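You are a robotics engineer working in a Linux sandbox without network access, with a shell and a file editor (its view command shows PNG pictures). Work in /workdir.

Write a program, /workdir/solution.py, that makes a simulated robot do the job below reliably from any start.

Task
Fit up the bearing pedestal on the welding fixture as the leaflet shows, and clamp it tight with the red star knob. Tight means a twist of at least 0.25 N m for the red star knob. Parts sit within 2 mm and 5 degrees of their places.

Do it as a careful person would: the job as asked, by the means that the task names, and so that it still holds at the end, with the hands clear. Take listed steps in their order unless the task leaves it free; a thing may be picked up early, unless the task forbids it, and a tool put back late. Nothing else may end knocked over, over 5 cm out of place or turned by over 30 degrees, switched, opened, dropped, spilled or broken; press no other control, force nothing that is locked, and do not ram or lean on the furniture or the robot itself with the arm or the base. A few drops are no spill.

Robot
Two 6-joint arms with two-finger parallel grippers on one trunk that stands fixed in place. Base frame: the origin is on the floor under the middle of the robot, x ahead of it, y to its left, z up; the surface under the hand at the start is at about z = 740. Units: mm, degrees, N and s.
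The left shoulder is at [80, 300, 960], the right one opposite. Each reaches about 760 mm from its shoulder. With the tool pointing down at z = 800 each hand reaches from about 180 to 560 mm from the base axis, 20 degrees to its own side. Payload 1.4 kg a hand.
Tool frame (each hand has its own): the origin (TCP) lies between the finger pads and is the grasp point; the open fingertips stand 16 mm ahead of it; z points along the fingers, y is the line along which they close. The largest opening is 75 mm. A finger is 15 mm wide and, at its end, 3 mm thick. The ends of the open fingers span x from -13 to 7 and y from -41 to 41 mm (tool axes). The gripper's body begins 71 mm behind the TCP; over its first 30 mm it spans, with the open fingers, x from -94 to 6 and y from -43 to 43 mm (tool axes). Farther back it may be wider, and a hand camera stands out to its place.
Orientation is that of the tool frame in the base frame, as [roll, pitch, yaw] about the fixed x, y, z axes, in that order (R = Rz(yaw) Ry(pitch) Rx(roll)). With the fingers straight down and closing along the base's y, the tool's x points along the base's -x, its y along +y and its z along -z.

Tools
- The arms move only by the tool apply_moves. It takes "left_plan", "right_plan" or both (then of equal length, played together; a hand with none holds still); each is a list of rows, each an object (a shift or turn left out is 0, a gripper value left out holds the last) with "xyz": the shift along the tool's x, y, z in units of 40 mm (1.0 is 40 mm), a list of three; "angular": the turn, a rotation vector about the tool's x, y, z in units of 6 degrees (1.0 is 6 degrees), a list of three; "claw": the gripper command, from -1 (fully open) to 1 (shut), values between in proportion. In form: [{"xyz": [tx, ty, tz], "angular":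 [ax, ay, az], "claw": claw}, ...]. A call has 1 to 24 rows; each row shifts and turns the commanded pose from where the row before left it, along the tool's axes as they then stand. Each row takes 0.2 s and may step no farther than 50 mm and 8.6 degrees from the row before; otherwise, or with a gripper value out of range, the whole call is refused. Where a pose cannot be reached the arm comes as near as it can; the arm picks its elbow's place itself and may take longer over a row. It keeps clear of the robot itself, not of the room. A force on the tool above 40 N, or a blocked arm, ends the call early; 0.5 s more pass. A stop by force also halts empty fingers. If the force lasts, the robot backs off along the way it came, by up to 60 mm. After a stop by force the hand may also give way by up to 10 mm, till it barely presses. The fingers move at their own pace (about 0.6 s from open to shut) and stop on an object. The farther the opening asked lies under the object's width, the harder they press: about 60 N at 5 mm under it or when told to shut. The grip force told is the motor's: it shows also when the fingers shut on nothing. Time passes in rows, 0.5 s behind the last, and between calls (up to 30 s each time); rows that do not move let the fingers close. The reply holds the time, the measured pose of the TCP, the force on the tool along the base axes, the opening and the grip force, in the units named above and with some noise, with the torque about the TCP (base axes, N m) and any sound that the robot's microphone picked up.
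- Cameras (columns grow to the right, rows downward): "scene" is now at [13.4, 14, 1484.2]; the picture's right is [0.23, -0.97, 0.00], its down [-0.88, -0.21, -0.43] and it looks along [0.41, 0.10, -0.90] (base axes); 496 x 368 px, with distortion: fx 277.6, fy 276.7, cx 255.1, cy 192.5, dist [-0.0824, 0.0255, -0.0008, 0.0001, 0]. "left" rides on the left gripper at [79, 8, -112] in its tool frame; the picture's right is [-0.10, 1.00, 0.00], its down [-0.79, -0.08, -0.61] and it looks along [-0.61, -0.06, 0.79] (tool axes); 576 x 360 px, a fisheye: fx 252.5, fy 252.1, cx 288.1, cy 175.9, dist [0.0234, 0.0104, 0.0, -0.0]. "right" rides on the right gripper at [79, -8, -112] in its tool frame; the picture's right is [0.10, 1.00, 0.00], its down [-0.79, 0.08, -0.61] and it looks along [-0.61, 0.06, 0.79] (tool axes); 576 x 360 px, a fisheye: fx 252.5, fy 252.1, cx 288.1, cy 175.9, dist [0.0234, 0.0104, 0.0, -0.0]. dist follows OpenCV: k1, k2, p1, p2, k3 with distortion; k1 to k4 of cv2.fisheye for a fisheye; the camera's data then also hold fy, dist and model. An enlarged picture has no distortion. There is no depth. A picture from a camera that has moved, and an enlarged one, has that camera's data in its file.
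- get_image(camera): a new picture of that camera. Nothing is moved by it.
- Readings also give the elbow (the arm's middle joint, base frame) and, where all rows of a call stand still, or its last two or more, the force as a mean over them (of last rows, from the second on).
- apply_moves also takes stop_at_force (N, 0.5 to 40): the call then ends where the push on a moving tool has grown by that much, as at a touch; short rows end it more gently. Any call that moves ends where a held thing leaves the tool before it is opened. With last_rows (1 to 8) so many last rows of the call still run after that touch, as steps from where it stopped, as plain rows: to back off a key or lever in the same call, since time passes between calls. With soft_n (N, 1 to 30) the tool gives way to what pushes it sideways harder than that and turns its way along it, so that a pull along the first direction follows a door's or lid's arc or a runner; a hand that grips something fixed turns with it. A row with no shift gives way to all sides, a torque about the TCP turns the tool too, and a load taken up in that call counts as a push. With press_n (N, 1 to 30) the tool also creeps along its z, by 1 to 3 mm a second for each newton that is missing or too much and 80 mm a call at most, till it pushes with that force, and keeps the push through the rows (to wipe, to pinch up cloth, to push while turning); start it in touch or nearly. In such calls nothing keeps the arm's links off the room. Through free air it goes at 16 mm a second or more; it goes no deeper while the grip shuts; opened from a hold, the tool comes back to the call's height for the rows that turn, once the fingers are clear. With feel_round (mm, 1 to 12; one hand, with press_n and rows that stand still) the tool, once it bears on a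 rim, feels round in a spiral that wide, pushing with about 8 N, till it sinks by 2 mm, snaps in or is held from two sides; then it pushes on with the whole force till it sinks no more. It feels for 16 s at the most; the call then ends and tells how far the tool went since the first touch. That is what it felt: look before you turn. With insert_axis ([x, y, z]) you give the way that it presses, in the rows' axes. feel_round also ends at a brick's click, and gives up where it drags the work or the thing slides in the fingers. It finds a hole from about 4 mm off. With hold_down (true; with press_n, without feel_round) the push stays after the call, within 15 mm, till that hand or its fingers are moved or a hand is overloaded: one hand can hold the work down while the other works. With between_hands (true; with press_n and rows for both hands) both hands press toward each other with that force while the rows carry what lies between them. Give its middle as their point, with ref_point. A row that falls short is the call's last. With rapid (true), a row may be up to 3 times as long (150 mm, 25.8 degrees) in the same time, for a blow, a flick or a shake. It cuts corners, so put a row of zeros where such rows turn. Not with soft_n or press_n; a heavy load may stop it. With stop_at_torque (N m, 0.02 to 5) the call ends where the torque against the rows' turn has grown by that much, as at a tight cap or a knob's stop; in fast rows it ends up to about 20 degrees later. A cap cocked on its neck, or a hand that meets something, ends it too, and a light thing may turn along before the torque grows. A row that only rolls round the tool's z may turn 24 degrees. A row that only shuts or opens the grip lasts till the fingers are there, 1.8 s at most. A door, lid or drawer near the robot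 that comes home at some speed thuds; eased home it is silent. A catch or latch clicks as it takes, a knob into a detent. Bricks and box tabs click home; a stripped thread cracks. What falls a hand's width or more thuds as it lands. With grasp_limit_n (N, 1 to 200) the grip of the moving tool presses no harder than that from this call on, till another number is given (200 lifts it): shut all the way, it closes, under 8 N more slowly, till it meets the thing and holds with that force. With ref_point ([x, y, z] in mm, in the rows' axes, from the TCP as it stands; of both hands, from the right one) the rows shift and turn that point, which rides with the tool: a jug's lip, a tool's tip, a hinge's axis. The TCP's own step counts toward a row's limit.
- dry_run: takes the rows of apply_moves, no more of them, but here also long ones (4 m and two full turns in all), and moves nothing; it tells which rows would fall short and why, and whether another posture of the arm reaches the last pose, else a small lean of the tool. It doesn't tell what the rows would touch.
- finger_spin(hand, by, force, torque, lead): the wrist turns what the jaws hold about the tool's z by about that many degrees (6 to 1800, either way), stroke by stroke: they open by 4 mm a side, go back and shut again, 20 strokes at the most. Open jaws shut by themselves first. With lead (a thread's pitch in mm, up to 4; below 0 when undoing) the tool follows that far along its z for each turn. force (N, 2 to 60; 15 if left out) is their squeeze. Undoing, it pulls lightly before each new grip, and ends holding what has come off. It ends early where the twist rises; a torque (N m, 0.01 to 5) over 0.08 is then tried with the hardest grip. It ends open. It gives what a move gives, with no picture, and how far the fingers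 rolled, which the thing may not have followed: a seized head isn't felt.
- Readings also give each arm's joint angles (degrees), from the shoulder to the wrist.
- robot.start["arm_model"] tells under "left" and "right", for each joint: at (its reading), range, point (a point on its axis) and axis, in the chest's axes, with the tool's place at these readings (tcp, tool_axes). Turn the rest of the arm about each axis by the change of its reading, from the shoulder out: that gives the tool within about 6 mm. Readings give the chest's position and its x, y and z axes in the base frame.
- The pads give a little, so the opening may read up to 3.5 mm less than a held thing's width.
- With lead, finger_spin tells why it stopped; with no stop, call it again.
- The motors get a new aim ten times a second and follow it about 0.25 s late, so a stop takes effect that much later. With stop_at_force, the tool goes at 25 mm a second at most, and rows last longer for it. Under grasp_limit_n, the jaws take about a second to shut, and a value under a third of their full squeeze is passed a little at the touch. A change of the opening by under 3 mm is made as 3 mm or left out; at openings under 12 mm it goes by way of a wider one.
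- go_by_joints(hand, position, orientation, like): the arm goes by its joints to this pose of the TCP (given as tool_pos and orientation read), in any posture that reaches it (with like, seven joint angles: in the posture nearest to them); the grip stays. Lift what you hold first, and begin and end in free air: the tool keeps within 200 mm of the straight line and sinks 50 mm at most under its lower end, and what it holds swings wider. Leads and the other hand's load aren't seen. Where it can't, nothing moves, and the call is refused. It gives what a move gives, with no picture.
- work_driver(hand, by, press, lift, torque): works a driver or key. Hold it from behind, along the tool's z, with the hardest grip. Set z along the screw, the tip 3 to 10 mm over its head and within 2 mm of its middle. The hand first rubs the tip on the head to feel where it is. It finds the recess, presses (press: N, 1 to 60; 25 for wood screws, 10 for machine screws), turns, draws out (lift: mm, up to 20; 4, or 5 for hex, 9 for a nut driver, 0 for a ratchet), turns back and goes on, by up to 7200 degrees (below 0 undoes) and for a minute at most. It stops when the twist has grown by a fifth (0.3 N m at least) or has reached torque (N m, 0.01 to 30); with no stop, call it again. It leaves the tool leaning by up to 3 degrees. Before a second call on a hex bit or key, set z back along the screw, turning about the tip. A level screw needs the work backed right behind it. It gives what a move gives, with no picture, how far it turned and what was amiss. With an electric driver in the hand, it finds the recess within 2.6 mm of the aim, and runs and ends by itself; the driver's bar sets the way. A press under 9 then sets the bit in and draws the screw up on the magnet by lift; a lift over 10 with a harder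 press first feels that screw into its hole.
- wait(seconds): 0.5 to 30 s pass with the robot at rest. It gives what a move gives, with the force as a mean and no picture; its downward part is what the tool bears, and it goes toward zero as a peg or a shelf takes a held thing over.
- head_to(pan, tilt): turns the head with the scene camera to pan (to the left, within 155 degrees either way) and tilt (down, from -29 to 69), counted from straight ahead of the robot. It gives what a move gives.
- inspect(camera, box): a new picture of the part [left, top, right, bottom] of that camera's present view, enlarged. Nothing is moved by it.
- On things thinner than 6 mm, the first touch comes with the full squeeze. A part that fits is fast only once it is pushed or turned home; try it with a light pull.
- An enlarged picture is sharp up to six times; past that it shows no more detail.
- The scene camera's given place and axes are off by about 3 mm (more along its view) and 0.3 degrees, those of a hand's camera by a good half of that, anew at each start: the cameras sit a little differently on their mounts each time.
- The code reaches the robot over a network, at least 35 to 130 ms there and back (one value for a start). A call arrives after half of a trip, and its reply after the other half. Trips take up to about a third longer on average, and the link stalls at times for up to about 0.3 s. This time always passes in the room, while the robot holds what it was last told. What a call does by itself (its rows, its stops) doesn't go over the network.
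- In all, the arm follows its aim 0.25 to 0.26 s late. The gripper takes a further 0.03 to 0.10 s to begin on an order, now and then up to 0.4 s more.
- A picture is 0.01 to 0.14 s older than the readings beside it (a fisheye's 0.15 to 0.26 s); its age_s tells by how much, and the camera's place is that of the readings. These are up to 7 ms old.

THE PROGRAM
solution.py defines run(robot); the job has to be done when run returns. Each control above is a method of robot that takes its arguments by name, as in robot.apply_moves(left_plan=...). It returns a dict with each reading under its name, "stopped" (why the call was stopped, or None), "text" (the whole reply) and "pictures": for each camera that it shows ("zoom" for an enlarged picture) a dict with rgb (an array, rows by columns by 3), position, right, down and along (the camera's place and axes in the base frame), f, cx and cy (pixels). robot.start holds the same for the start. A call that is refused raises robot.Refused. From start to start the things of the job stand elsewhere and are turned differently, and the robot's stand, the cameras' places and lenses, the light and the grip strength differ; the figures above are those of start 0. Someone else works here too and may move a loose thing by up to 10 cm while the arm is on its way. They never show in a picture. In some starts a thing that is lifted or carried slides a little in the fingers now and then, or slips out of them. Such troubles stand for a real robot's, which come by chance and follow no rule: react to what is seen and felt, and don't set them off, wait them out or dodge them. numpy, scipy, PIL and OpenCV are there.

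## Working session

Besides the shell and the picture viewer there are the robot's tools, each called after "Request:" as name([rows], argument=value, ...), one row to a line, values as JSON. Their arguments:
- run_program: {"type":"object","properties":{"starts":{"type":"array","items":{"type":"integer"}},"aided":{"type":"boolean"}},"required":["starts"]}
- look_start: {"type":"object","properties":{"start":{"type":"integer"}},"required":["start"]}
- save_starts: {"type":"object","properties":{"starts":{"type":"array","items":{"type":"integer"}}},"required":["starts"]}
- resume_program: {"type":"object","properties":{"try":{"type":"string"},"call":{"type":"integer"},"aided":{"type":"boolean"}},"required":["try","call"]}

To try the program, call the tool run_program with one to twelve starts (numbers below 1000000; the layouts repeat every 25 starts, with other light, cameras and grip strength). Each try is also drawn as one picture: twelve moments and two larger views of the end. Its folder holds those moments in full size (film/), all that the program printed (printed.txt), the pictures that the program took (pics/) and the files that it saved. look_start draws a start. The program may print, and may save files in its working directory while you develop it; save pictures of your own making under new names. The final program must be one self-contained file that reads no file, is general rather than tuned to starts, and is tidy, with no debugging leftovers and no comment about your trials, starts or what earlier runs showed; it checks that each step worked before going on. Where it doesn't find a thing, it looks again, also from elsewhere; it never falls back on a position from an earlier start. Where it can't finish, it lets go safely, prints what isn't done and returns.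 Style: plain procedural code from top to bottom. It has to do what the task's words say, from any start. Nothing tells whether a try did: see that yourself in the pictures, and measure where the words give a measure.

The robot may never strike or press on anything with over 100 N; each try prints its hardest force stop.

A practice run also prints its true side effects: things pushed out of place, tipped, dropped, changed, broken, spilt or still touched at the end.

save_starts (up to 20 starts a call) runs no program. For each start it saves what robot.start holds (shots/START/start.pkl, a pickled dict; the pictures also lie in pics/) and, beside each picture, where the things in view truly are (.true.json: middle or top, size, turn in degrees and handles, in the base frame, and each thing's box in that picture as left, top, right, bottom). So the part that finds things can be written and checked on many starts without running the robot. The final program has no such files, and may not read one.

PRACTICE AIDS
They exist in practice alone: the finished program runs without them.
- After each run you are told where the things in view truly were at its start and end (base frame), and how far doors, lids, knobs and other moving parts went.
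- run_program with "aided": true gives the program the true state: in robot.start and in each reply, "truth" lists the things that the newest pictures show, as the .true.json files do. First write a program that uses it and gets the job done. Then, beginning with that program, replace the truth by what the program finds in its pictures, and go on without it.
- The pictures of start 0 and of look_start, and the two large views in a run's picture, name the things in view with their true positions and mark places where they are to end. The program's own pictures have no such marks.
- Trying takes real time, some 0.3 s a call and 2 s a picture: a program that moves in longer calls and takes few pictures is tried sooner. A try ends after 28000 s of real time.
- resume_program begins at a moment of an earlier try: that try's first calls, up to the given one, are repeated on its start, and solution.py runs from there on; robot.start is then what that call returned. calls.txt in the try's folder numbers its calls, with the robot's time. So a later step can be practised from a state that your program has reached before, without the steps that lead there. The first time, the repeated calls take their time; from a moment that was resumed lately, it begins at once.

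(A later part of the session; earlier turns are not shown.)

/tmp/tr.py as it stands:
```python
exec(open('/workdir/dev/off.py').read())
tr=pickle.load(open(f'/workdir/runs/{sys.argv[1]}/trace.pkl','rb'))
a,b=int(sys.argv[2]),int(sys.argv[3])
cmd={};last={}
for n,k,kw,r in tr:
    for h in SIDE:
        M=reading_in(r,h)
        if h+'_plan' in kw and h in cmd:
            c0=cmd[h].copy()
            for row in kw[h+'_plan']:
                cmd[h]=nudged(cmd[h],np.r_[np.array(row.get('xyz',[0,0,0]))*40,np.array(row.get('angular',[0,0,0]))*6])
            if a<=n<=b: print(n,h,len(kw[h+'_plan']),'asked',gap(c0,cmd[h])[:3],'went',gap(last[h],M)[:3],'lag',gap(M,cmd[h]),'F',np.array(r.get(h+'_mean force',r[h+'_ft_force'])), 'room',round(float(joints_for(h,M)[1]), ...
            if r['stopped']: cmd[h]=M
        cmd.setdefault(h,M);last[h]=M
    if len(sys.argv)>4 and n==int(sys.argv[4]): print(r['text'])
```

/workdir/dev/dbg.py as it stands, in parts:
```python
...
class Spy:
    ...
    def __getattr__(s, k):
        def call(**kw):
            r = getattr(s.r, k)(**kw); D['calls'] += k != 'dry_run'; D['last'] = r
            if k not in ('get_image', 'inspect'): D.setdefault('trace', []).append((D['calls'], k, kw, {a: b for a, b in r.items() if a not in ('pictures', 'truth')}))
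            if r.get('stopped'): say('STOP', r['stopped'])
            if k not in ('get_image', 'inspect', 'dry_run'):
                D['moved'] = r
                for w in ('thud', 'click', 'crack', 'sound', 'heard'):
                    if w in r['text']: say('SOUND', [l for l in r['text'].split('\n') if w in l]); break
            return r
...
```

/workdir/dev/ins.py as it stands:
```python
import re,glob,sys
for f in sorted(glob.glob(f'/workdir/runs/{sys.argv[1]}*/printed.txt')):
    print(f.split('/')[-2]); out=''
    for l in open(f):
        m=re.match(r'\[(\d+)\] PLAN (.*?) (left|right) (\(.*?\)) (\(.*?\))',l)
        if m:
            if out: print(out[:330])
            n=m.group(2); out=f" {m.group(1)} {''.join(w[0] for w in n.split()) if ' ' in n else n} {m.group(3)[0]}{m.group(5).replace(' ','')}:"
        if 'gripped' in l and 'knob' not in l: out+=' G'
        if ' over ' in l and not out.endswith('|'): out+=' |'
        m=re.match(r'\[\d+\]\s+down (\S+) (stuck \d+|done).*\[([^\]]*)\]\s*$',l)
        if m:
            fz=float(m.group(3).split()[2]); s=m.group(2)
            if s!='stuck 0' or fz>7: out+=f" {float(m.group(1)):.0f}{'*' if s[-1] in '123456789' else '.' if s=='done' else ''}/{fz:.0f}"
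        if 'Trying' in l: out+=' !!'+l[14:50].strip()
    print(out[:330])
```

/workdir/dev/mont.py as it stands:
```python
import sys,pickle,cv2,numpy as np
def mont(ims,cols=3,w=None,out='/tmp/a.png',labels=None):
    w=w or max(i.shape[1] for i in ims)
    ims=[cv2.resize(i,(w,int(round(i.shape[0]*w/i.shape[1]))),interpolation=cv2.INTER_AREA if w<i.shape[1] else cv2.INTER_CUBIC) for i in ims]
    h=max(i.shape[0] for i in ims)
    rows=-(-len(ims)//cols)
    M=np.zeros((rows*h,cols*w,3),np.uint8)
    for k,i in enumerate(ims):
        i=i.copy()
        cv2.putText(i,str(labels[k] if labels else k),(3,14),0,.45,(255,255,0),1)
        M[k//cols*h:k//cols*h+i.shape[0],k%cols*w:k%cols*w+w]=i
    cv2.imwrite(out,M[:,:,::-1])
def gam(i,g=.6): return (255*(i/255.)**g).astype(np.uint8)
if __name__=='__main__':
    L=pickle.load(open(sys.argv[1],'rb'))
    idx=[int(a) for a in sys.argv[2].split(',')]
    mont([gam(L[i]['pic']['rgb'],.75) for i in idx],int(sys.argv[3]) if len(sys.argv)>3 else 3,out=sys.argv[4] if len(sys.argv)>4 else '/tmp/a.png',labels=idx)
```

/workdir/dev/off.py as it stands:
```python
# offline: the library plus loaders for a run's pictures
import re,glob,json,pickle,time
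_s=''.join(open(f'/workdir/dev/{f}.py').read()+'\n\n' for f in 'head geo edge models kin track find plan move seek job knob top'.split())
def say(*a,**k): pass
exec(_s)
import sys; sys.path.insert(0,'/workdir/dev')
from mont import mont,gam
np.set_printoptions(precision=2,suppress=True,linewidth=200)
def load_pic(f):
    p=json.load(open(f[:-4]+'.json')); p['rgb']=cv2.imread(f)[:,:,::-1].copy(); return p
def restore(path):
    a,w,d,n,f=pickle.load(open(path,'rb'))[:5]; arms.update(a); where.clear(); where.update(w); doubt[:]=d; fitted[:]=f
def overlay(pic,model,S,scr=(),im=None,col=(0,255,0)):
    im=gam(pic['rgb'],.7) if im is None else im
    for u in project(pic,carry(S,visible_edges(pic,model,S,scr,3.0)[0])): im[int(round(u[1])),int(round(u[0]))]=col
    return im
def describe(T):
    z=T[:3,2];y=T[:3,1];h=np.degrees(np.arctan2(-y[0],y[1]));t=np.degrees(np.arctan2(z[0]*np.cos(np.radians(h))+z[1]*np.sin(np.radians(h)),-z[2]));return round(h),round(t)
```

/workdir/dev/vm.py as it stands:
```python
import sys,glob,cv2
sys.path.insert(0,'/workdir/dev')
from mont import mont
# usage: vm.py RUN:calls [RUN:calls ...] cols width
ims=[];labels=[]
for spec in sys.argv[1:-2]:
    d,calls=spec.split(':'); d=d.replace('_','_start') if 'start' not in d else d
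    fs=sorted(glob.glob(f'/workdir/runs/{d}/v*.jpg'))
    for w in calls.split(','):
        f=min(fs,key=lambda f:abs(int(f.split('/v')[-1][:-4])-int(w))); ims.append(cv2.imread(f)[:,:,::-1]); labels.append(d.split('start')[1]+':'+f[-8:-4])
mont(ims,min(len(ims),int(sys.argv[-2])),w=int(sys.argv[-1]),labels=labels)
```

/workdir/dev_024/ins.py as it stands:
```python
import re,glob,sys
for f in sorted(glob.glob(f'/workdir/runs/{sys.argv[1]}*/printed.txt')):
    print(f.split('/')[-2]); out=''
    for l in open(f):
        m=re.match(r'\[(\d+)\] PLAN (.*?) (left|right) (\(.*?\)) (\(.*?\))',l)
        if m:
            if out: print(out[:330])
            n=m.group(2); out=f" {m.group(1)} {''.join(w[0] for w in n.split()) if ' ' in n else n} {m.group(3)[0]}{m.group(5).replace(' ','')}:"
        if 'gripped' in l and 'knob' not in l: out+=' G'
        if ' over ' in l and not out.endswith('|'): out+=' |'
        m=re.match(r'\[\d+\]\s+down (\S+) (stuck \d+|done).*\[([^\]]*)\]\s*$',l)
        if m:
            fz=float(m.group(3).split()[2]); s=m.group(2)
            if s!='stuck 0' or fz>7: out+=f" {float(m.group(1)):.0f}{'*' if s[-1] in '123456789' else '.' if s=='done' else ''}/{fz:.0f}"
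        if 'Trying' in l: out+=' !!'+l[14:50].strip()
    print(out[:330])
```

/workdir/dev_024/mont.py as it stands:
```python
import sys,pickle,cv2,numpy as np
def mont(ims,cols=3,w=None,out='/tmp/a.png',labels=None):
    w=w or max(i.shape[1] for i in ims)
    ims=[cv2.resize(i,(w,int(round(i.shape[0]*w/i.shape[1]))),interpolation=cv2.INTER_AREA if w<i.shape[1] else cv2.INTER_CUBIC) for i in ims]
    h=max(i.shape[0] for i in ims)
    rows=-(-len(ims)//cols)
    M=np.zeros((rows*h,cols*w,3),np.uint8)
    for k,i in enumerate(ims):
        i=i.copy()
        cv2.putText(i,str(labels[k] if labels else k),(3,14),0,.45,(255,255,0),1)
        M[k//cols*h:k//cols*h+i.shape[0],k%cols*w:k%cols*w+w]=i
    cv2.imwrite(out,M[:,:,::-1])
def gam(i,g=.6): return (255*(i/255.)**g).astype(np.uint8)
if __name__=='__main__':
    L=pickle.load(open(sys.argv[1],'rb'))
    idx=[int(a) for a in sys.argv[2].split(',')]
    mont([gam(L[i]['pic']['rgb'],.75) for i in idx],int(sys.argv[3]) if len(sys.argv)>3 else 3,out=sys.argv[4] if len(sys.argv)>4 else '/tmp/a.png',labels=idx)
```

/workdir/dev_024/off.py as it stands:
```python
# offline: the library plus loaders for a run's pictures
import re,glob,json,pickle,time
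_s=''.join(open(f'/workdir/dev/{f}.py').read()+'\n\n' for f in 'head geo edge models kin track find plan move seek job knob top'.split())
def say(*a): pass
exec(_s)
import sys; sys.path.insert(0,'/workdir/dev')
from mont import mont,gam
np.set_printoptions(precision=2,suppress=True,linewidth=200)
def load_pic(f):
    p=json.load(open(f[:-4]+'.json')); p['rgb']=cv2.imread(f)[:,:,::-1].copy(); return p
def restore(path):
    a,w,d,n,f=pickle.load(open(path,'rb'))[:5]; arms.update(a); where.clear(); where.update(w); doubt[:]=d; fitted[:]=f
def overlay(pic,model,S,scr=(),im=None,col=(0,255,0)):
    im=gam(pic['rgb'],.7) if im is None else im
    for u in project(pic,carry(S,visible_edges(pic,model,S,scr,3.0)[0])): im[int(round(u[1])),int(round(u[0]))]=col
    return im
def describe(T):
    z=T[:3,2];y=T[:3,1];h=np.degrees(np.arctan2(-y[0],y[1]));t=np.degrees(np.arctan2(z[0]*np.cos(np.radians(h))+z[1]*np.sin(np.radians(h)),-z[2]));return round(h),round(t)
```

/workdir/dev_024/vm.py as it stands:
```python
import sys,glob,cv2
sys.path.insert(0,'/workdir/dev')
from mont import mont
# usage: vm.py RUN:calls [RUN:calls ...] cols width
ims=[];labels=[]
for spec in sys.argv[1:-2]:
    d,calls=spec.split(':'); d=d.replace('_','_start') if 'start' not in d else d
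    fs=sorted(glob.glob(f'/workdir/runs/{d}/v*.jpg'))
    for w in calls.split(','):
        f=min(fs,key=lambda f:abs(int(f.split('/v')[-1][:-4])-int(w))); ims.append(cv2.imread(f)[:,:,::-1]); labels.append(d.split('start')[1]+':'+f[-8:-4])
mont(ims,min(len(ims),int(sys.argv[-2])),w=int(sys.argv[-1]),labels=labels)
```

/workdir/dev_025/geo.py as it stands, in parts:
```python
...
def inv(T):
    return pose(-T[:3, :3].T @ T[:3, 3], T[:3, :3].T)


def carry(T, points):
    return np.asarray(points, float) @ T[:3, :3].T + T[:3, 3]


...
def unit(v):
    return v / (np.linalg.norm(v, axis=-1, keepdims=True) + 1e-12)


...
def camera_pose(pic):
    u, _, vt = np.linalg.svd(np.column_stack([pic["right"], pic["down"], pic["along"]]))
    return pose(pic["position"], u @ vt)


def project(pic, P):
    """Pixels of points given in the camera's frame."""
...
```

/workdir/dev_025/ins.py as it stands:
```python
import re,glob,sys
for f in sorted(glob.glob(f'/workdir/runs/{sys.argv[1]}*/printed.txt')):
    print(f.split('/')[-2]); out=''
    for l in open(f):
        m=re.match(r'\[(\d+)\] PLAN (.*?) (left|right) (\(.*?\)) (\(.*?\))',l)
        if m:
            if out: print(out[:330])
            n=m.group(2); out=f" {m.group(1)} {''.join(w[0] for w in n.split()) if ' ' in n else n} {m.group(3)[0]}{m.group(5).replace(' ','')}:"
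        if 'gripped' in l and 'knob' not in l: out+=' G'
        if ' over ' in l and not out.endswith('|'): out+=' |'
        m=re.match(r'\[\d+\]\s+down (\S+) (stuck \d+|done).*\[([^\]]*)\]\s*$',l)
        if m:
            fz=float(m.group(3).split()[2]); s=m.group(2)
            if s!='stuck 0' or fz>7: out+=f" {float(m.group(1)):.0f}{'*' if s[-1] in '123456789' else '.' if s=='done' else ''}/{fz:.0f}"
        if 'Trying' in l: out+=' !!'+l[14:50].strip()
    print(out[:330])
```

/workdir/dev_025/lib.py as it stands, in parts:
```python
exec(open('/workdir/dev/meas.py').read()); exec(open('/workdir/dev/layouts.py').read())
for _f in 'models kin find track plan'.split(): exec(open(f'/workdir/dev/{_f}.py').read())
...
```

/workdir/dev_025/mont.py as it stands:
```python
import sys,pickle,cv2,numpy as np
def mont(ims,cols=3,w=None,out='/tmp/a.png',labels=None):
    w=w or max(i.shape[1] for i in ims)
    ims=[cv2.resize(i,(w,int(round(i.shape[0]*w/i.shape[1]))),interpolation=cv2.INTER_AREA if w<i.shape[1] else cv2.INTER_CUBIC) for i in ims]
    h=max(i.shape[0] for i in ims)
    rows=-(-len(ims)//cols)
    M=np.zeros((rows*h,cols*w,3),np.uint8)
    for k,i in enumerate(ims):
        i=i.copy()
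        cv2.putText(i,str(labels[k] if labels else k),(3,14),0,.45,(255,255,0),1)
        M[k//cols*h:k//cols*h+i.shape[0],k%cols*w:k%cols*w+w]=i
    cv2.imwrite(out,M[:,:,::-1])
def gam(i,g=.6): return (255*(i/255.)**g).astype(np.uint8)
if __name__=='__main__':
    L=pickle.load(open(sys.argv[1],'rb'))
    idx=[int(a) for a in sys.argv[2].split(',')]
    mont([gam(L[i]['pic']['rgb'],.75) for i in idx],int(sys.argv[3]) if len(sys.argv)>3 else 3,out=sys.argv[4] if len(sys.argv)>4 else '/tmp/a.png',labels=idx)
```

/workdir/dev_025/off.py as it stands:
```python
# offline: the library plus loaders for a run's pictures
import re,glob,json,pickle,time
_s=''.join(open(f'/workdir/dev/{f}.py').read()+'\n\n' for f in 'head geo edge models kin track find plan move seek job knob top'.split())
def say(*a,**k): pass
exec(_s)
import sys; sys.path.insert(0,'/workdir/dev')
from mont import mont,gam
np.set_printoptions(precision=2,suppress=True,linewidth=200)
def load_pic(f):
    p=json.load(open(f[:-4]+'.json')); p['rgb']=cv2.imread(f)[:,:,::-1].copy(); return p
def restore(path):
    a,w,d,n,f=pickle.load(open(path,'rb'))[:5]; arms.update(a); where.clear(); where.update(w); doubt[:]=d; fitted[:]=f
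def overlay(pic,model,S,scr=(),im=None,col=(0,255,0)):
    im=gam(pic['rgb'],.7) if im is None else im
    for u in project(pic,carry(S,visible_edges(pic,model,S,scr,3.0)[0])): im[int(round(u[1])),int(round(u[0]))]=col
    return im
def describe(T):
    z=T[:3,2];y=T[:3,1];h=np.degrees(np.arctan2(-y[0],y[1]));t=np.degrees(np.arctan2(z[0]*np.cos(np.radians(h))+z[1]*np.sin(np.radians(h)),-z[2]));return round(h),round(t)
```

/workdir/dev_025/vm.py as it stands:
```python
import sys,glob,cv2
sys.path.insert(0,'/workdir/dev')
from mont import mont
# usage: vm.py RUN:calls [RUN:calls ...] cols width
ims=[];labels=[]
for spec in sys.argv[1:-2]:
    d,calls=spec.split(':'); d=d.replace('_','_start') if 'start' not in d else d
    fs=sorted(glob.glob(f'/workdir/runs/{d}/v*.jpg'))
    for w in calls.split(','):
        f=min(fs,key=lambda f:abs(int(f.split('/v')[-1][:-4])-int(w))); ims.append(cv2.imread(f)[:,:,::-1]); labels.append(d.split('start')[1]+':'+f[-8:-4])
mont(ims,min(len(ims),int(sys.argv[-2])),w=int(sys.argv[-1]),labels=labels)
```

```bash
cd /workdir; python3 dev/vm.py 027_19:378,381 027_18:400,429 027_14:226,234,245,251,259 3 480; grep spot runs/027_start18/printed.txt | cut -c1-80 | grep pad; grep -E "PLAN knob|spot knob" runs/027_start54/printed.txt
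```

```text
[10] spot pad 0.57 [412.45 536.13 740.04   0.  ]
[441] spot pad 0.54 [412.42 536.29 740.08   0.  ]
[449] spot pad 0.54 [412.37 536.31 740.09   0.  ]
[457] spot pad 0.54 [412.36 536.31 740.08   0.  ]
[10] spot knob 0.88 [256.28 170.98 739.97  53.66]
[476] PLAN knob right (54, 20) (60, 20) 0.7 7 66 True [256.28 170.98 740.  ]
[539] PLAN knob right (54, 20) (60, 20) 0.7 7 66 True [255.39 173.33 739.74]
[601] PLAN knob right (54, 20) (60, 20) 0.7 7 66 True [255.53 173.52 739.69]
```

View /tmp/a.png

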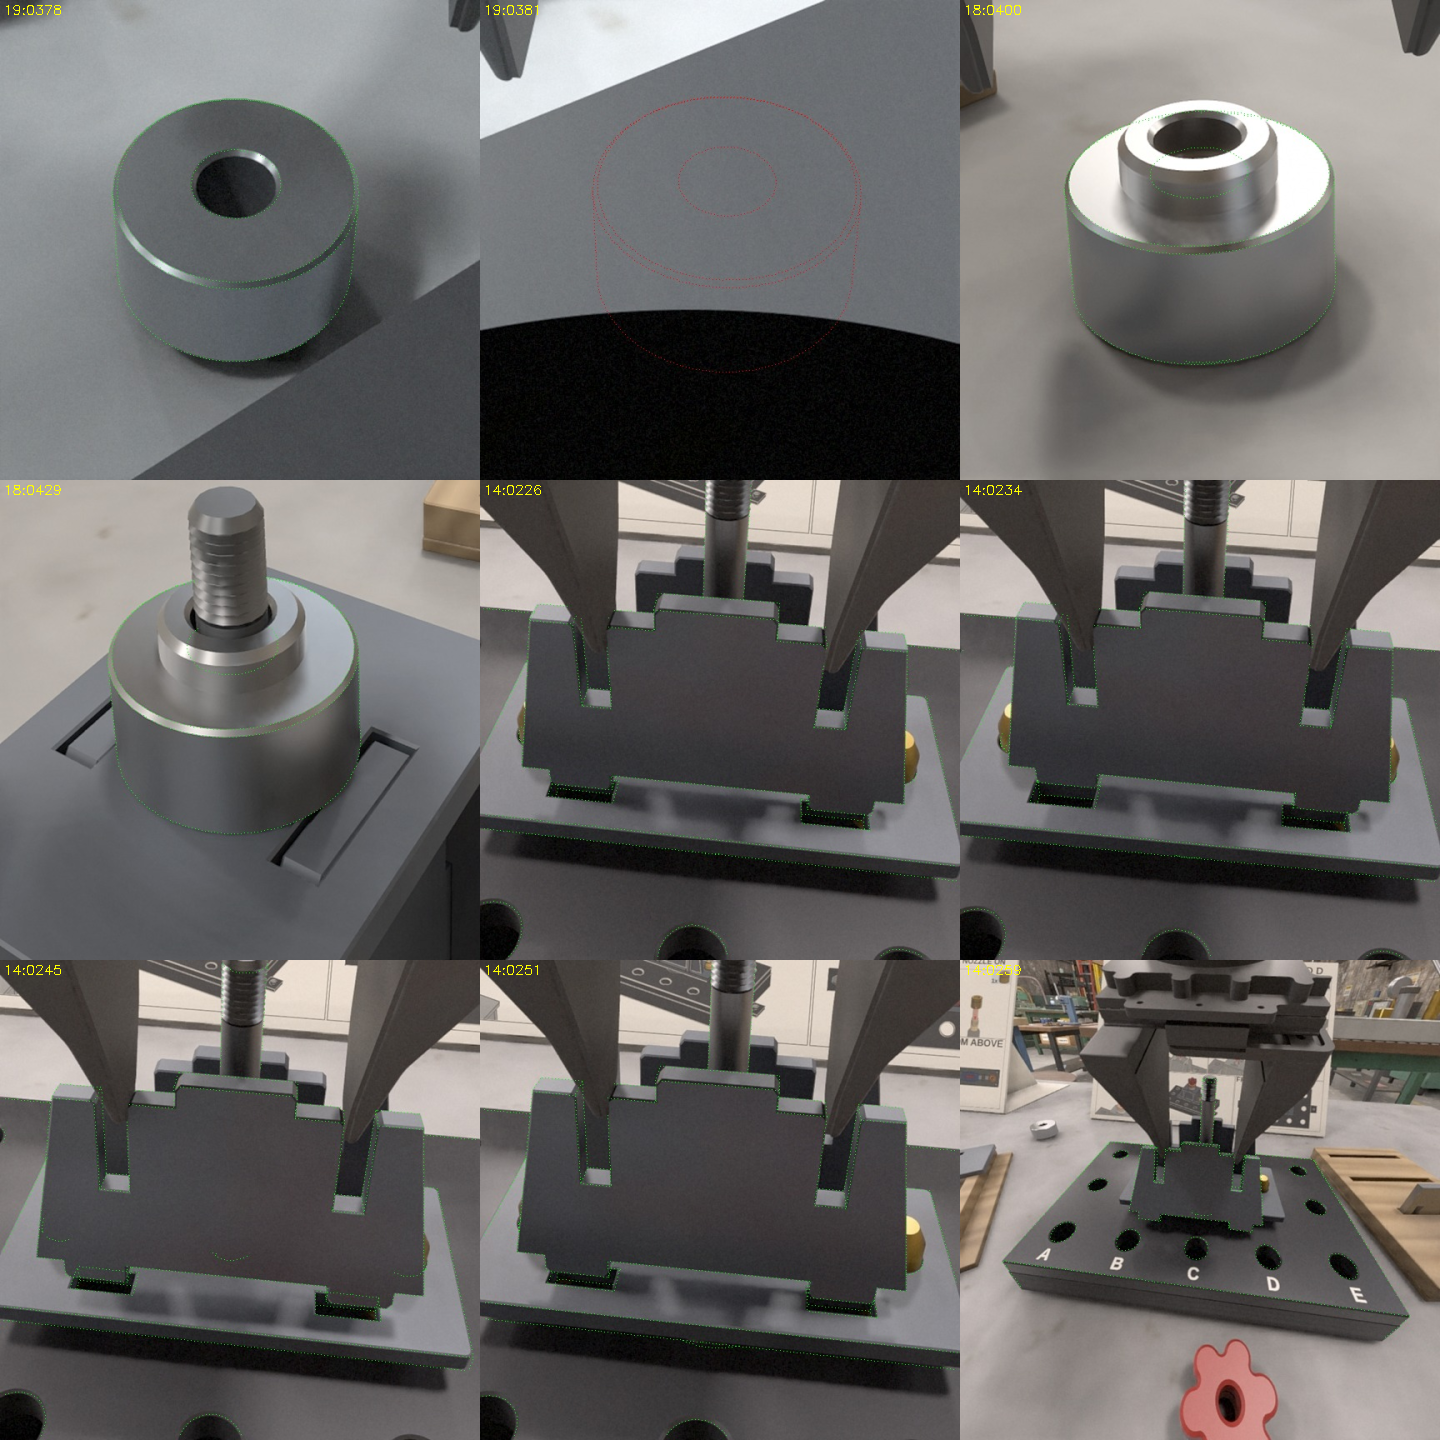

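```bash
cd /workdir; cat > dev/pp.py <<'P'
# usage: pp.py RUN_start call [call..] : the raw pictures returned by those calls
import sys,glob,cv2
sys.path.insert(0,'/workdir/dev')
from mont import mont,gam
def files(d):
    fs=sorted(glob.glob(f'/workdir/runs/{d}/pics/*.png'),key=lambda f:int(f.split('/')[-1].split('_')[0]))
    fs=[f for f in fs if not f.split('/')[-1].startswith('000')]
    calls=[int(l.split()[0]) for l in open(f'/workdir/runs/{d}/calls.txt') if l.split()[3] in('get_image','inspect')]
    return dict(zip(calls[::-1],fs[::-1]))
if __name__=='__main__':
    d=sys.argv[1].replace('_','_start'); F=files(d); ims=[]
    for c in map(int,sys.argv[2:]):
        k=min(F,key=lambda n:abs(n-c)); im=cv2.imread(F[k])[:,:,::-1]; ims.append(gam(im if 'scene' in F[k] else im[::-1,::-1],.75)); print(k,F[k])
    mont(ims,min(3,len(ims)),w=500)
P
python3 dev/pp.py 027_19 377 380 381; cp /tmp/a.png /tmp/b.png; python3 - <<'P'
import pickle,cv2,numpy as np
pic,eye,w=pickle.load(open('/workdir/runs/027_start18/survey_10.pkl','rb'))
a=pic['rgb'][:,:,::-1]; b=cv2.imread('/tmp/b.png'); print(a.shape,b.shape)
a=cv2.resize(a,(1500,int(a.shape[0]*1500/a.shape[1])))
cv2.imwrite('/tmp/a.png',np.vstack([b,a]))
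P
```

```text
377 /workdir/runs/027_start19/pics/422_right.png
380 /workdir/runs/027_start19/pics/425_right.png
381 /workdir/runs/027_start19/pics/426_zoom.png
(673, 1591, 3) (500, 1500, 3)
```

View /tmp/a.png

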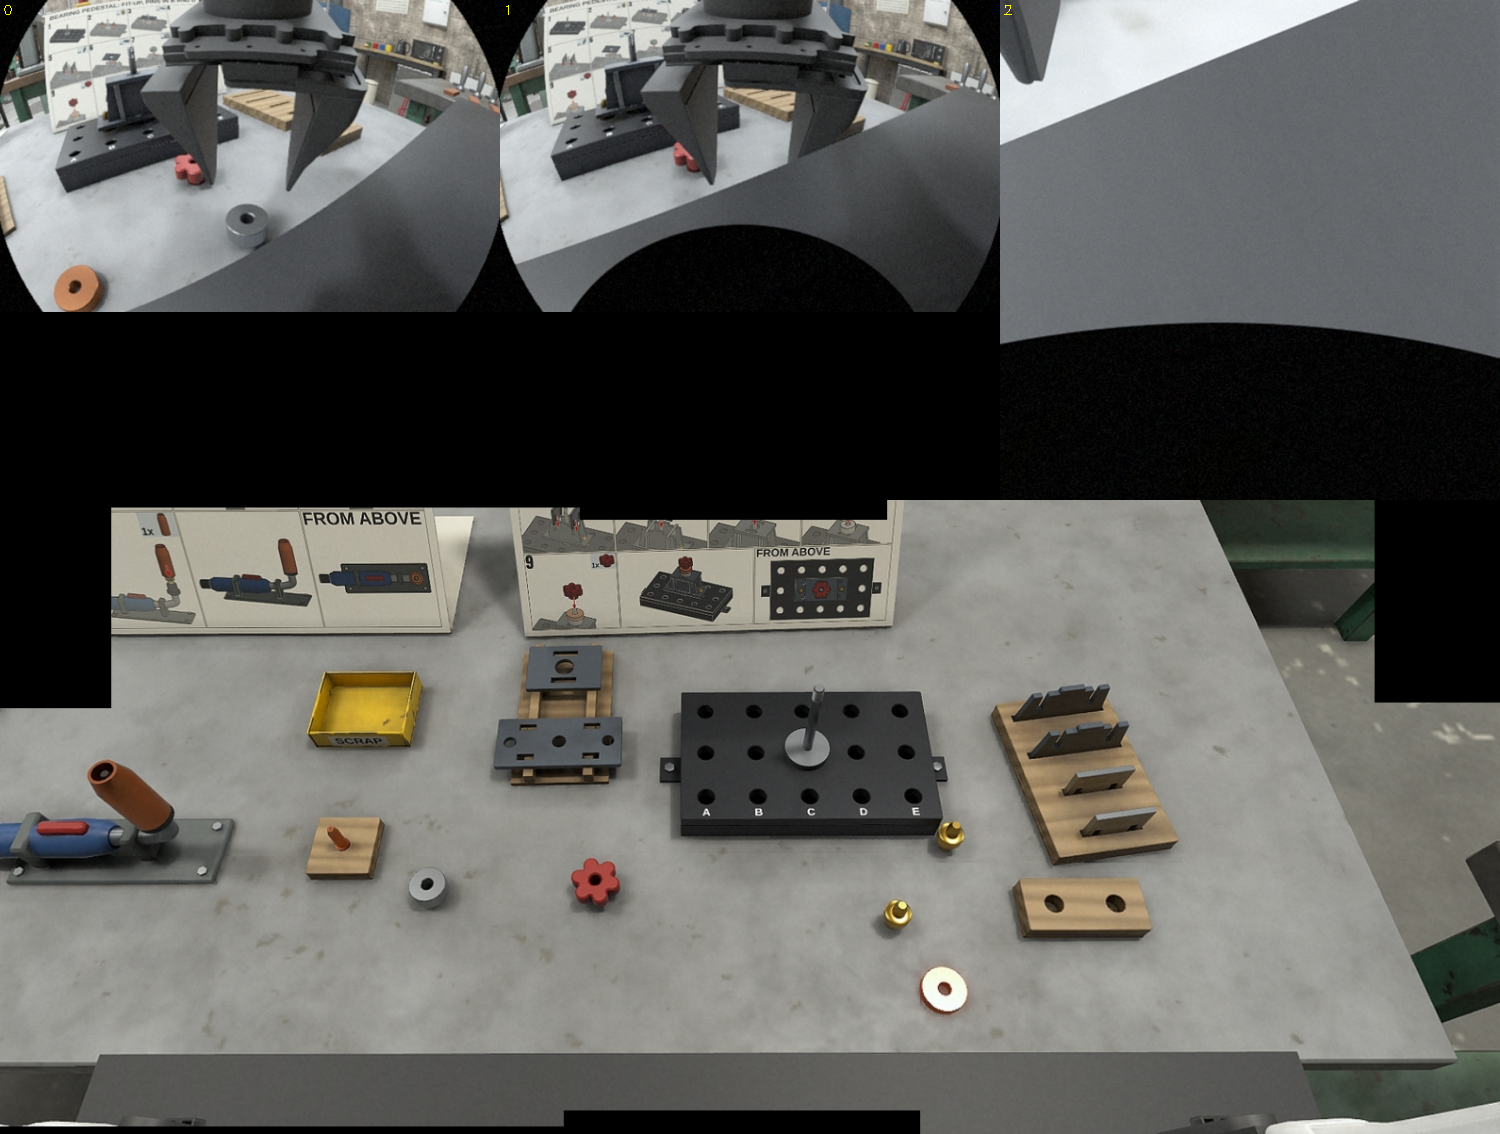

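```bash
cd /workdir; cat > /tmp/p.py <<'P'
exec(open('/workdir/dev/off.py').read())
from scipy.optimize import least_squares
def ray(pic,uv):
    s=least_squares(lambda d:project(pic,np.array([d[0],d[1],1.0]))-uv,[0,0]).x
    return camera_pose(pic)[:3,:3]@unit(np.array([*s,1.0]))
pic,eye,w=pickle.load(open('/workdir/runs/027_start18/survey_10.pkl','rb'))
k=1591/1500
def head(u,v,z):
    d=eye[:3,:3]@np.array([(u*k-pic['cx'])/pic['f'],((v-500)*k-pic['cy'])/pic['f'],1]); return eye[:3,3]+d*(z-eye[2,3])/d[2]
for z in (740,780,820,850,880): print(z,head(100,1055,z),head(1298,1052,z))
print('table edge',head(50,1058,740),head(1450,1058,740))
for f,pts in (('422_right',[(130,312),(300,243),(400,168),(465,98)]),('425_right',[(20,263),(200,197),(350,139),(450,97)])):
    p=load_pic(f'/workdir/runs/027_start19/pics/{f}.png'); c=np.array(p['position']); print(f,c)
    for u,v in pts:
        d=ray(p,np.array([575-u*576/500,359-v*576/500])); print('  slope dx/dz',d[0]/d[2],[ (z,round(c[0]+d[0]*(z-c[2])/d[2])) for z in (740,780,820,850,880)])
P
python3 /tmp/p.py; python3 -c "
import pickle;s=pickle.load(open('/workdir/shots/0/start.pkl','rb'));print(s['arm_model']['left'])" | cut -c1-900
```

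```text
740 [186.01 505.44 740.  ] [ 187.31 -517.55  740.  ]
780 [177.33 478.55 780.  ] [ 178.57 -490.02  780.  ]
820 [168.65 451.66 820.  ] [ 169.82 -462.48  820.  ]
850 [162.15 431.5  850.  ] [ 163.26 -441.83  850.  ]
880 [155.64 411.33 880.  ] [ 156.7  -421.18  880.  ]
table edge [183.59 547.12 740.  ] [ 182.24 -645.12  740.  ]
422_right [154.6 -91.5 891.8]
  slope dx/dz -0.3538779774649824 [(740, 208), (780, 194), (820, 180), (850, 169), (880, 159)]
  slope dx/dz -0.3302024654231152 [(740, 205), (780, 192), (820, 178), (850, 168), (880, 158)]
  slope dx/dz -0.3899314071337839 [(740, 214), (780, 198), (820, 183), (850, 171), (880, 159)]
  slope dx/dz -1.9673983307005178 [(740, 453), (780, 375), (820, 296), (850, 237), (880, 178)]
425_right [154.8 -90.  875.4]
  slope dx/dz -0.7519429741276044 [(740, 257), (780, 227), (820, 196), (850, 174), (880, 151)]
  slope dx/dz -0.8762276852488543 [(740, 273), (780, 238), (820, 203), (850, 177), (880, 151)]
  slope dx/dz -1.015913232280737 [(740, 292), (780, 252), (820, 211), (850, 181), (880, 150)]
  slope dx/dz -2.238095071282666 [(740, 458), (780, 368), (820, 279), (850, 212), (880, 145)]
{'at': [0.13, 26.94, 0.0, 92.83, 59.8, 90.38, -0.61], 'range': [[-148.0, 173.0], [-88.0, 118.0], [0.0, 0.0], [2.0, 175.0], [-88.0, 88.0], [2.0, 178.0], [-118.0, 118.0]], 'point': [[60.0, 300.0, -40.9], [80.0, 299.9, 0.0], [80.0, 299.9, 0.0], [199.6, 299.7, 235.4], [442.1, 299.1, 165.8], [482.1, 299.1, 92.1], [442.9, 299.4, 56.5]], 'axis': [[0.0, 0.0, -1.0], [0.0022, 1.0, 0.0], [0.0, 0.0, 0.0], [0.0022, 1.0, 0.0], [0.0022, 1.0, 0.0], [1.0, -0.0022, 0.0076], [-0.0076, -0.0067, 1.0]], 'slides': [False, False, False, False, False, False, False], 'tcp': [399.9, 300.8, -74.8], 'tool_axes': [[-0.9999, 0.0129, -0.0075], [0.0128, 0.9999, 0.0067], [0.0076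, 0.0067, -1.0]]}
```

View /workdir/runs/027_start54/film.png

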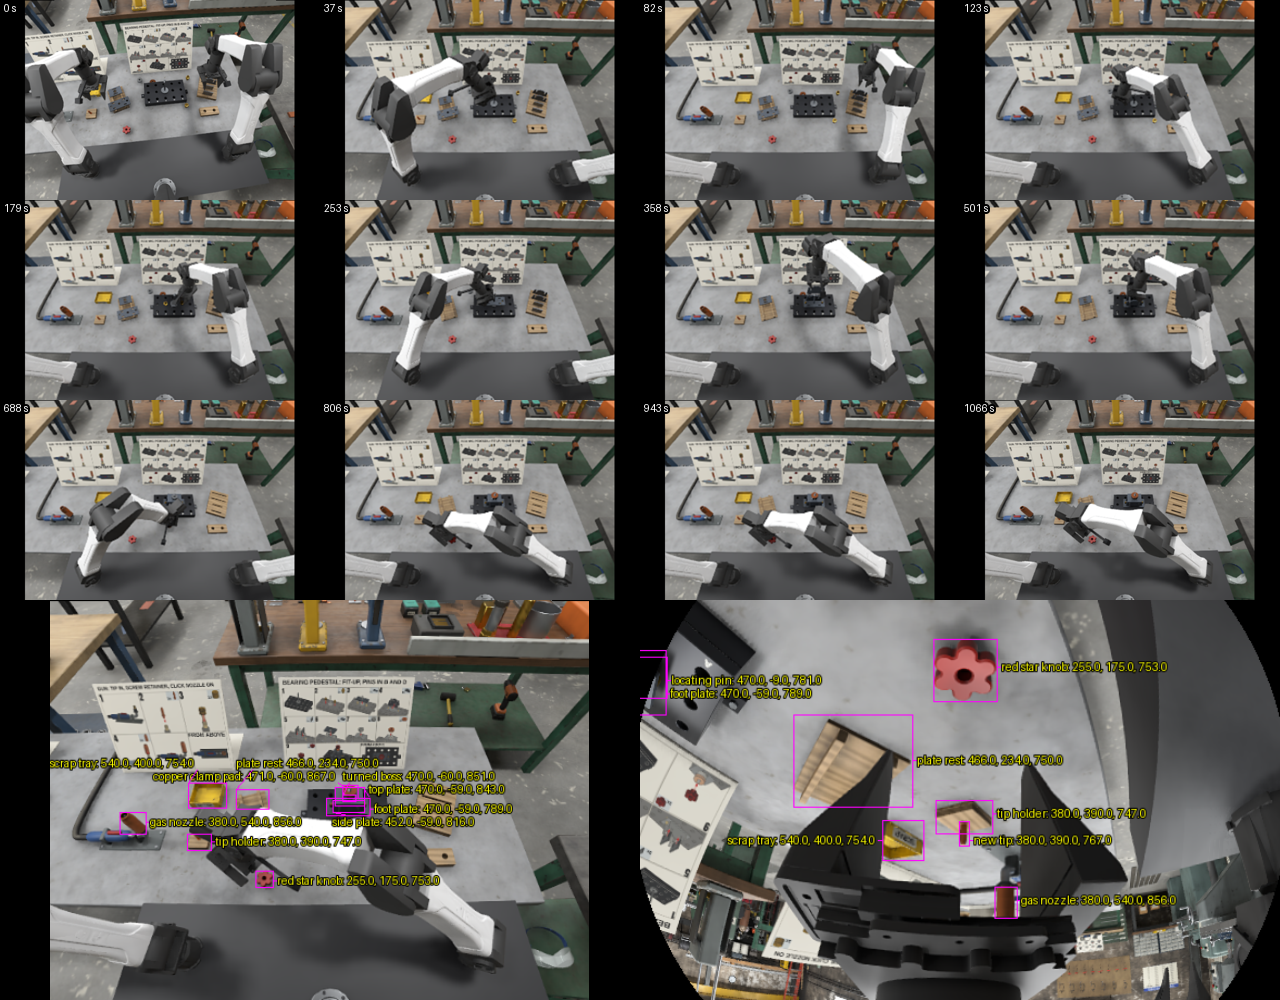

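```bash
cd /workdir; python3 /tmp/tr.py 027_start54 476 508 506 | cut -c1-175 | grep -v "^left_\|chest\|head"; python3 - <<'P'
import pickle,re,collections,glob
c=collections.Counter()
for f in glob.glob('/workdir/runs/027_*/trace.pkl'):
  for n,k,kw,r in pickle.load(open(f,'rb')):
    for l in r['text'].split('\n'):
        if not re.match(r'(left|right)_|chest|head|t:',l): c[re.sub(r'[-\d.]+','#',l)]+=1
print(c)
P
```

```text
477 right 3 asked [0. 0. 0.] went [ 0.5 -1.3 -0.4] lag [-0.75 -2.69 -3.09 -0.06  0.53  0.19] F [1.56 1.23 1.12] room 30.1
478 right 17 asked [-234.82  239.19  -48.05] went [-236.5  236.4  -49.8] lag [ 0.93  0.1  -1.34  0.49  0.06 -0.34] F [0.64 0.11 1.6 ] room 38.4
479 right 9 asked [  1.73   4.88 -59.88] went [  1.9   6.1 -58.6] lag [ 0.76 -1.12 -2.62  0.39 -0.03 -0.67] F [-0.08 -0.59  2.52] room 45.0
482 right 6 asked [ -1.17   0.57 -14.68] went [ -1.9  -0.8 -14.3] lag [ 1.49  0.25 -3.    0.22 -0.14 -0.46] F [ 0.36 -0.38  2.64] room 47.5
485 right 5 asked [-1.    2.02 -6.05] went [-0.9  0.5 -5.5] lag [ 1.38  1.77 -3.55  0.31 -0.12 -0.17] F [-2.   -6.55  1.56] room 47.4
486 right 5 asked [-0.06  1.22 -5.78] went [0.  0.1 0. ] lag [ 1.32  2.89 -9.34  0.35 -0.11 -0.  ] F [-2.22 -7.59  1.56] room 47.4
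487 right 4 asked [-0.16  1.14 -4.72] went [0.  0.1 0. ] lag [  1.16   3.93 -14.06   0.4   -0.08   0.17] F [-1.8 -6.2  0.6] room 47.4
488 right 3 asked [-0.11  1.02 -1.32] went [0.  0.1 0. ] lag [  1.05   4.85 -15.38   0.45  -0.05   0.34] F [-2.03 -6.15  1.16] room 47.3
489 right 5 asked [-0.23  1.36 -5.93] went [0.1 0.1 0. ] lag [  0.71   6.11 -21.31   0.54   0.01   0.68] F [-1.76 -5.71  1.69] room 47.3
490 right 5 asked [-0.22  0.77  6.19] went [1.1 4.1 5.9] lag [ -0.61   2.78 -21.03  -0.03   0.25   0.85] F [-2.07 -7.14  0.04] room 46.2
491 right 5 asked [-1.12 -2.07  4.49] went [-0.7 -2.4  0.4] lag [ -1.03   3.11 -16.94   0.1    0.25   0.98] F [ 1.63  5.65 -2.74] room 46.5
492 right 17 asked [-0.45 -0.53  0.68] went [-1.9 -2.8  6.2] lag [  0.42   5.38 -22.46   0.45   0.22   1.1 ] F [-0.47 -3.75  1.72] room 46.5
493 right 6 asked [0.92 1.24 7.46] went [2.3 2.8 4.3] lag [ -0.95   3.83 -19.3   -0.07   0.41   1.31] F [-1.38 -4.62 -0.18] room 45.9
494 right 4 asked [ 0.11 -0.84  2.79] went [ 0.5 -1.2  0.8] lag [ -1.34   4.19 -17.31   0.11   0.48   1.31] F [-1.5  -2.95 -1.81] room 45.6
495 right 17 asked [-0.21  0.29  0.96] went [-2.2 -1.5  4.7] lag [  0.65   5.98 -21.05   0.47   0.53   1.21] F [0.22 0.03 2.19] room 45.4
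496 right 5 asked [0.54 1.3  6.14] went [2.3 4.  5.6] lag [ -1.11   3.28 -20.51  -0.15   0.61   1.12] F [-2.79 -7.71  0.04] room 44.2
497 right 4 asked [-0.13 -1.75  3.92] went [-0.3 -3.  -0.2] lag [ -0.93   4.53 -16.39   0.08   0.58   1.12] F [ 2.81  7.57 -1.73] room 44.6
498 right 5 asked [ 2.38 -3.7  -8.89] went [-0.5 -6.7 -8.6] lag [  1.94   7.52 -16.68   1.1   -0.31   0.24] F [ 1.58  4.25 -1.44] room 46.6
501 right 6 asked [ 2.62  6.94 -5.37] went [ 3.5  7.  -1.2] lag [  1.06   7.46 -20.84   0.78   0.07   0.79] F [-2.96 -7.29  0.93] room 46.2
502 right 5 asked [-0.89 -0.02 -5.05] went [-0.4  0.4 -4.7] lag [  0.57   7.04 -21.19   0.53   0.26   1.01] F [-0.31 -0.17  2.34] room 46.6
503 right 5 asked [-0.92 -0.27 -5.76] went [-0.1  0.5 -6. ] lag [ -0.24   6.28 -20.96   0.43   0.53   1.26] F [-0.96 -1.88  2.46] room 46.7
504 right 5 asked [-1.14 -0.47 -6.05] went [-0.8  0.2 -5.9] lag [ -0.59   5.61 -21.11   0.45   0.39   1.47] F [-0.6  -1.03  2.3 ] room 46.6
505 right 5 asked [-0.57 -0.57 -6.01] went [-0.2 -0.2 -1.2] lag [ -0.95   5.24 -25.92   0.38   0.45   1.72] F [-1.52 -2.57  2.39] room 46.9
506 right 4 asked [-0.49 -0.49 -3.2 ] went [ 0.   0.  -0.2] lag [ -1.44   4.75 -28.92   0.38   0.45   1.98] F [-1.11 -2.41  2.3 ] room 46.7
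t: 804.4
right_tool_pos: [234.7, 195.2, 802.1]
right_orientation: [173.5, 24.3, -130.6]
right_ft_force: [-1.6, -1.8, 2.6]
right_mean force: [-1.11, -2.41, 2.3]
right_torque: [-0.07, 0.01, -0.03]
right_opening: 66.3
right_gripper_force: 0.0
right_joint angles: [69.7, 50.8, 0.0, 73.5, 30.6, 92.0, 18.4]
right_elbow: [137.8, -89.1, 1127.0]
right joints allow a turn about the tool's z of: [100.0, -30.0]
507 right 3 asked [-0.41 -0.62 -0.21] went [-0.4 -0.5 -0.4] lag [ -1.45   4.63 -28.73   0.34   0.49   2.13] F [-0.41 -0.59  1.92] room 47.0
508 right 5 asked [-0.29  0.15 -5.98] went [ 0.  -0.1 -0.2] lag [ -1.74   4.88 -34.51   0.37   0.52   2.55] F [-0.66 -0.96  1.99] room 47.0
Counter({"right joints allow a turn about the tool's z of: [#, #]": 1894, "left joints allow a turn about the tool's z of: [#, #]": 589, 'stopped in row # (right hand): the held thing left the tool; the commanded pose is now the measured one': 5, 'stopped in row # (right hand): the torque grew by the amount asked; the commanded pose is now the measured one': 2, 'stopped in row # (left hand): the held thing left the tool; the commanded pose is now the measured one': 1, "right hand out of reach, approached as far as the arm can: row # (row #: the arm would meet the robot's body; short by # mm and # degrees)": 1, "right hand out of reach, approached as far as the arm can: row # (row #: the arm can't take that pose from this posture; short by # mm and # degrees)": 1})
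```

```bash
cd /workdir; python3 dev/ins.py 027 | grep -E "start|sp |w |tp |fp " | cut -c1-200 | head -70
```

```text
027_start12
 34 fp r(60,10): 30./1 0./2 G | 21./1 | 0./3
 70 sp r(-60,10): 29./2 -1./3 G | 20./1 | 1./6
 108 fp r(90,20): 17./3 0./2 G !!the right hand met something. !!the foot plate is nowhere to be seen !!the foot plate is nowhere to be seen !!the foot plate is nowhere to be seen
027_start14
 33 fp l(60,10): 30./0 1./2 G | 22./1 | 1./2
 70 sp r(-60,10): 29./3 -0./2 G | 20./1 | 1./3
 111 fp l(-90,30): 16./2 -0./3 G | 102./-1 | 22./-0 | 0./1
 161 fsp r(0,25): 21./2 -0./2 G | 6./0 | 1./4
 199 ssp r(0,20): 21./2 -0./2 G | 10./0 | 7*/6 6*/9 7*/11 6/9 6*/15 | 6*/8 8*/10 9*/9 8/8 8*/8 | 10./0 | 6*/6 6*/7 5/8 4/8 4*/6 -2./-0 !!the second side plate is not where i !!the second side plate is
027_start16
 35 fp r(80,15): 30./2 -1./2 G | 21./1 | 1./7
 74 sp r(-40,5): !!the second pin is not where it was. !!the second pin is nowhere to be seen !!the second pin is nowhere to be seen !!the second pin is nowhere to be seen
027_start17
 33 fp r(80,15): 30./2 -0./2 G | 20./0 | 1./2
 70 sp r(-60,10): 29./3 -0./2 G | 20./1 | 1./2
 108 fp l(-90,50): 17./3 -1./3 G | 100./-2 | 21./-0 | 1./-1
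 156 fsp r(0,30): 20./1 -0./1 G | 10./1 | 0./1
 195 ssp r(0,25): 21./2 -1./2 G | 10./1 | 1./3
 231 fw r(90,20): 25./3 -1./2 G | 49./-0 | 28./-1 | -0./2
 275 sw r(90,20): 25./2 0./2 G | 52./0 | 28./0 | 0./3
 317 tp l(-90,50): 18./3 -0./3 G | 44./-2 | 10./-1 | 1./-0
027_start18
 33 fp r(60,10): 30./3 -1./3 G | 21./1 | 1./3
 70 sp r(-60,10): 28./2 -1./1 G | 22./1 | 2./6
 107 fp l(-90,30): 18./3 0./2 G | 96./-2 | 22./-0 | 2./-3
 155 fsp r(0,15): 20./2 -1./3 G | 10./1 | 1./3
 192 ssp r(0,15): 20./2 -0./2 G | 11./0 | 1./3
 227 fw r(90,15): 24./2 -0./3 G | 54./0 | 26./-1 | 1./3
 270 sw r(90,15): 26./3 -0./2 G | 54./1 | 30./1 | 1./5
 314 tp l(-90,45): 17./-1 0./2 G | 46./0 | 10./1 | 2./5
027_start19
 35 fp r(80,15): 30./2 2./2 G | 22./2 | 0./2
 77 sp r(-60,10): 29./2 -0./2 G | 20./2 | 0./4
 115 fp r(-90,-20): 17./1 1./2 G | 99./-1 | 23./-1 | 1./-1
 162 fsp r(0,20): 22./3 -1./3 G | 10./0 | 1./3
 198 ssp r(0,20): 22./2 -1./3 G | 9./0 | 1./4
 234 fw r(90,20): 26./2 -2./3 G | 51./0 | 28./1 | 1./2
 281 sw r(90,20): 26./2 -0./2 G | 52./0 | 29./-0 | 0./1
 324 tp l(-90,40): 18./3 -1./2 G | 41./-1 | 10./1 | 1./4
027_start51
 34 fp l(-50,35): 30./-2 -0./2 G | 20./2 | 4*/6 4*/10 2*/13 3*/10 | 3*/6 2./3 | 2./6 | 3*/8 2./3
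 102 sp r(80,30): 30./2 0./2 G | 18./-0 | 1./5
 143 fp l(-90,30): 17./3 -1./3 G !!the left hand met something. !!the foot plate is nowhere to be seen !!the foot plate is nowhere to be seen !!the foot plate is nowhere to be seen
027_start54
 33 fp r(80,15): 30./-1 -0./2 G | 20./1 | 0./1
 71 sp r(-40,5): 30./2 -0./3 G | 22./1 | 0./3
 108 fp l(-90,30): 17./2 -0./2 G | 101./-1 | 21./0 | 1./1
 157 fsp r(0,15): 21./1 1./1 G | 9./-2 | -0./0
 196 ssp r(0,15): 21./2 -0./2 G | 9./1 | 1./4
 231 fw r(90,15): 25./2 -0./3 G | 53./1 | 28./-0 | -0./2
 273 sw r(90,15): 25./3 -1./3 G | 54./-0 | 27./1 | 0./2
 316 tp l(-90,30): 18./2 -1./2 G | 44./-1 | 11./-0 | 5*/6 -0./6
027_start55
 33 fp r(60,10): 29./2 -2./2 G | 21./2 | 0./4
 72 sp r(-60,10): 28./2 -1./2 G | 22./1 | 0./2
 110 fp r(90,15): 16./2 -1./2 G | 100./-2 | 23./-1 | -0./1
 158 fsp r(0,20): 21./1 -2./1 G | 10./-1 | 0./2
 199 ssp r(0,15): 21./0 0./2 G | 10./1 | 6*/7 6*/13 1./1
 236 fw r(90,15): 27./2 -1./2 G | 52./0 | 28./1 | 0./3
 281 sw r(90,10): 26./2 0./2 G | 52./-1 | 27./1 | 0./1
 325 tp r(90,15): 18./2 1./2 G | 48./-1 | 9./0 | 0./2
027_start57
 33 fp l(-81,30): 30./2 1./3 G | 21./2 | 1./2
 70 sp r(-81,0): 29./2 1./2 G | 19./-1 | 0./1
 111 fp l(-91,35): 17./2 1./2 G | 95./-3 | 21./-2 | 0./0
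 160 fsp r(-1,30): 20./1 -0./3 G | 11./1 | 1./1
 201 ssp r(-1,25): 21./-0 -0./2 G !!the right hand met something. !!the second side plate is nowhere to !!the second side plate is nowhere to !!the second side plate is nowhere to
```

```bash
cd /workdir; cat > dev/cases.py <<'P'
import glob
def nth(run,k): return sorted(glob.glob(f'/workdir/runs/{run}/survey_*.pkl'),key=lambda f:int(f.split('_')[-1][:-4]))[k]
CASES=[('025_start13',1,'first pin',(594,67,753)),('025_start15',1,'foot plate',(463,217,762)),('025_start29',1,'foot plate',(423,216,763)),
('027_start12',1,'foot plate',(457,-56,763)),('027_start14',1,'second side plate',(422,1,788)),('027_start16',1,'second pin',(222,-302,752)),
('027_start18',1,'boss',(385,243,751)),('027_start18',2,'pad',(241,-218,745)),('027_start51',1,'foot plate',(374,219,763)),('027_start57',1,'second side plate',(560,-259,775)),
('027_start55',1,'pad',(589,-192,745)),('027_start55',2,'knob',(375,106,753))]
P
cat > /tmp/p.py <<'P'
exec(open('/workdir/dev/off.py').read()); exec(open('/workdir/dev/cases.py').read())
ims=[]
for run,k,name,p in CASES:
    pic,eye,w=pickle.load(open(nth(run,k),'rb')); u,v=project(pic,carry(inv(eye),p)).astype(int)
    im=np.pad(pic['rgb'],((100,100),(100,100),(0,0)))[v:v+200,u:u+200]; ims.append(gam(im,.8))
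mont(ims,4,w=360,labels=[c[0][4:]+' '+c[2] for c in CASES])
P
python3 /tmp/p.py
```

```text
(no output)
```

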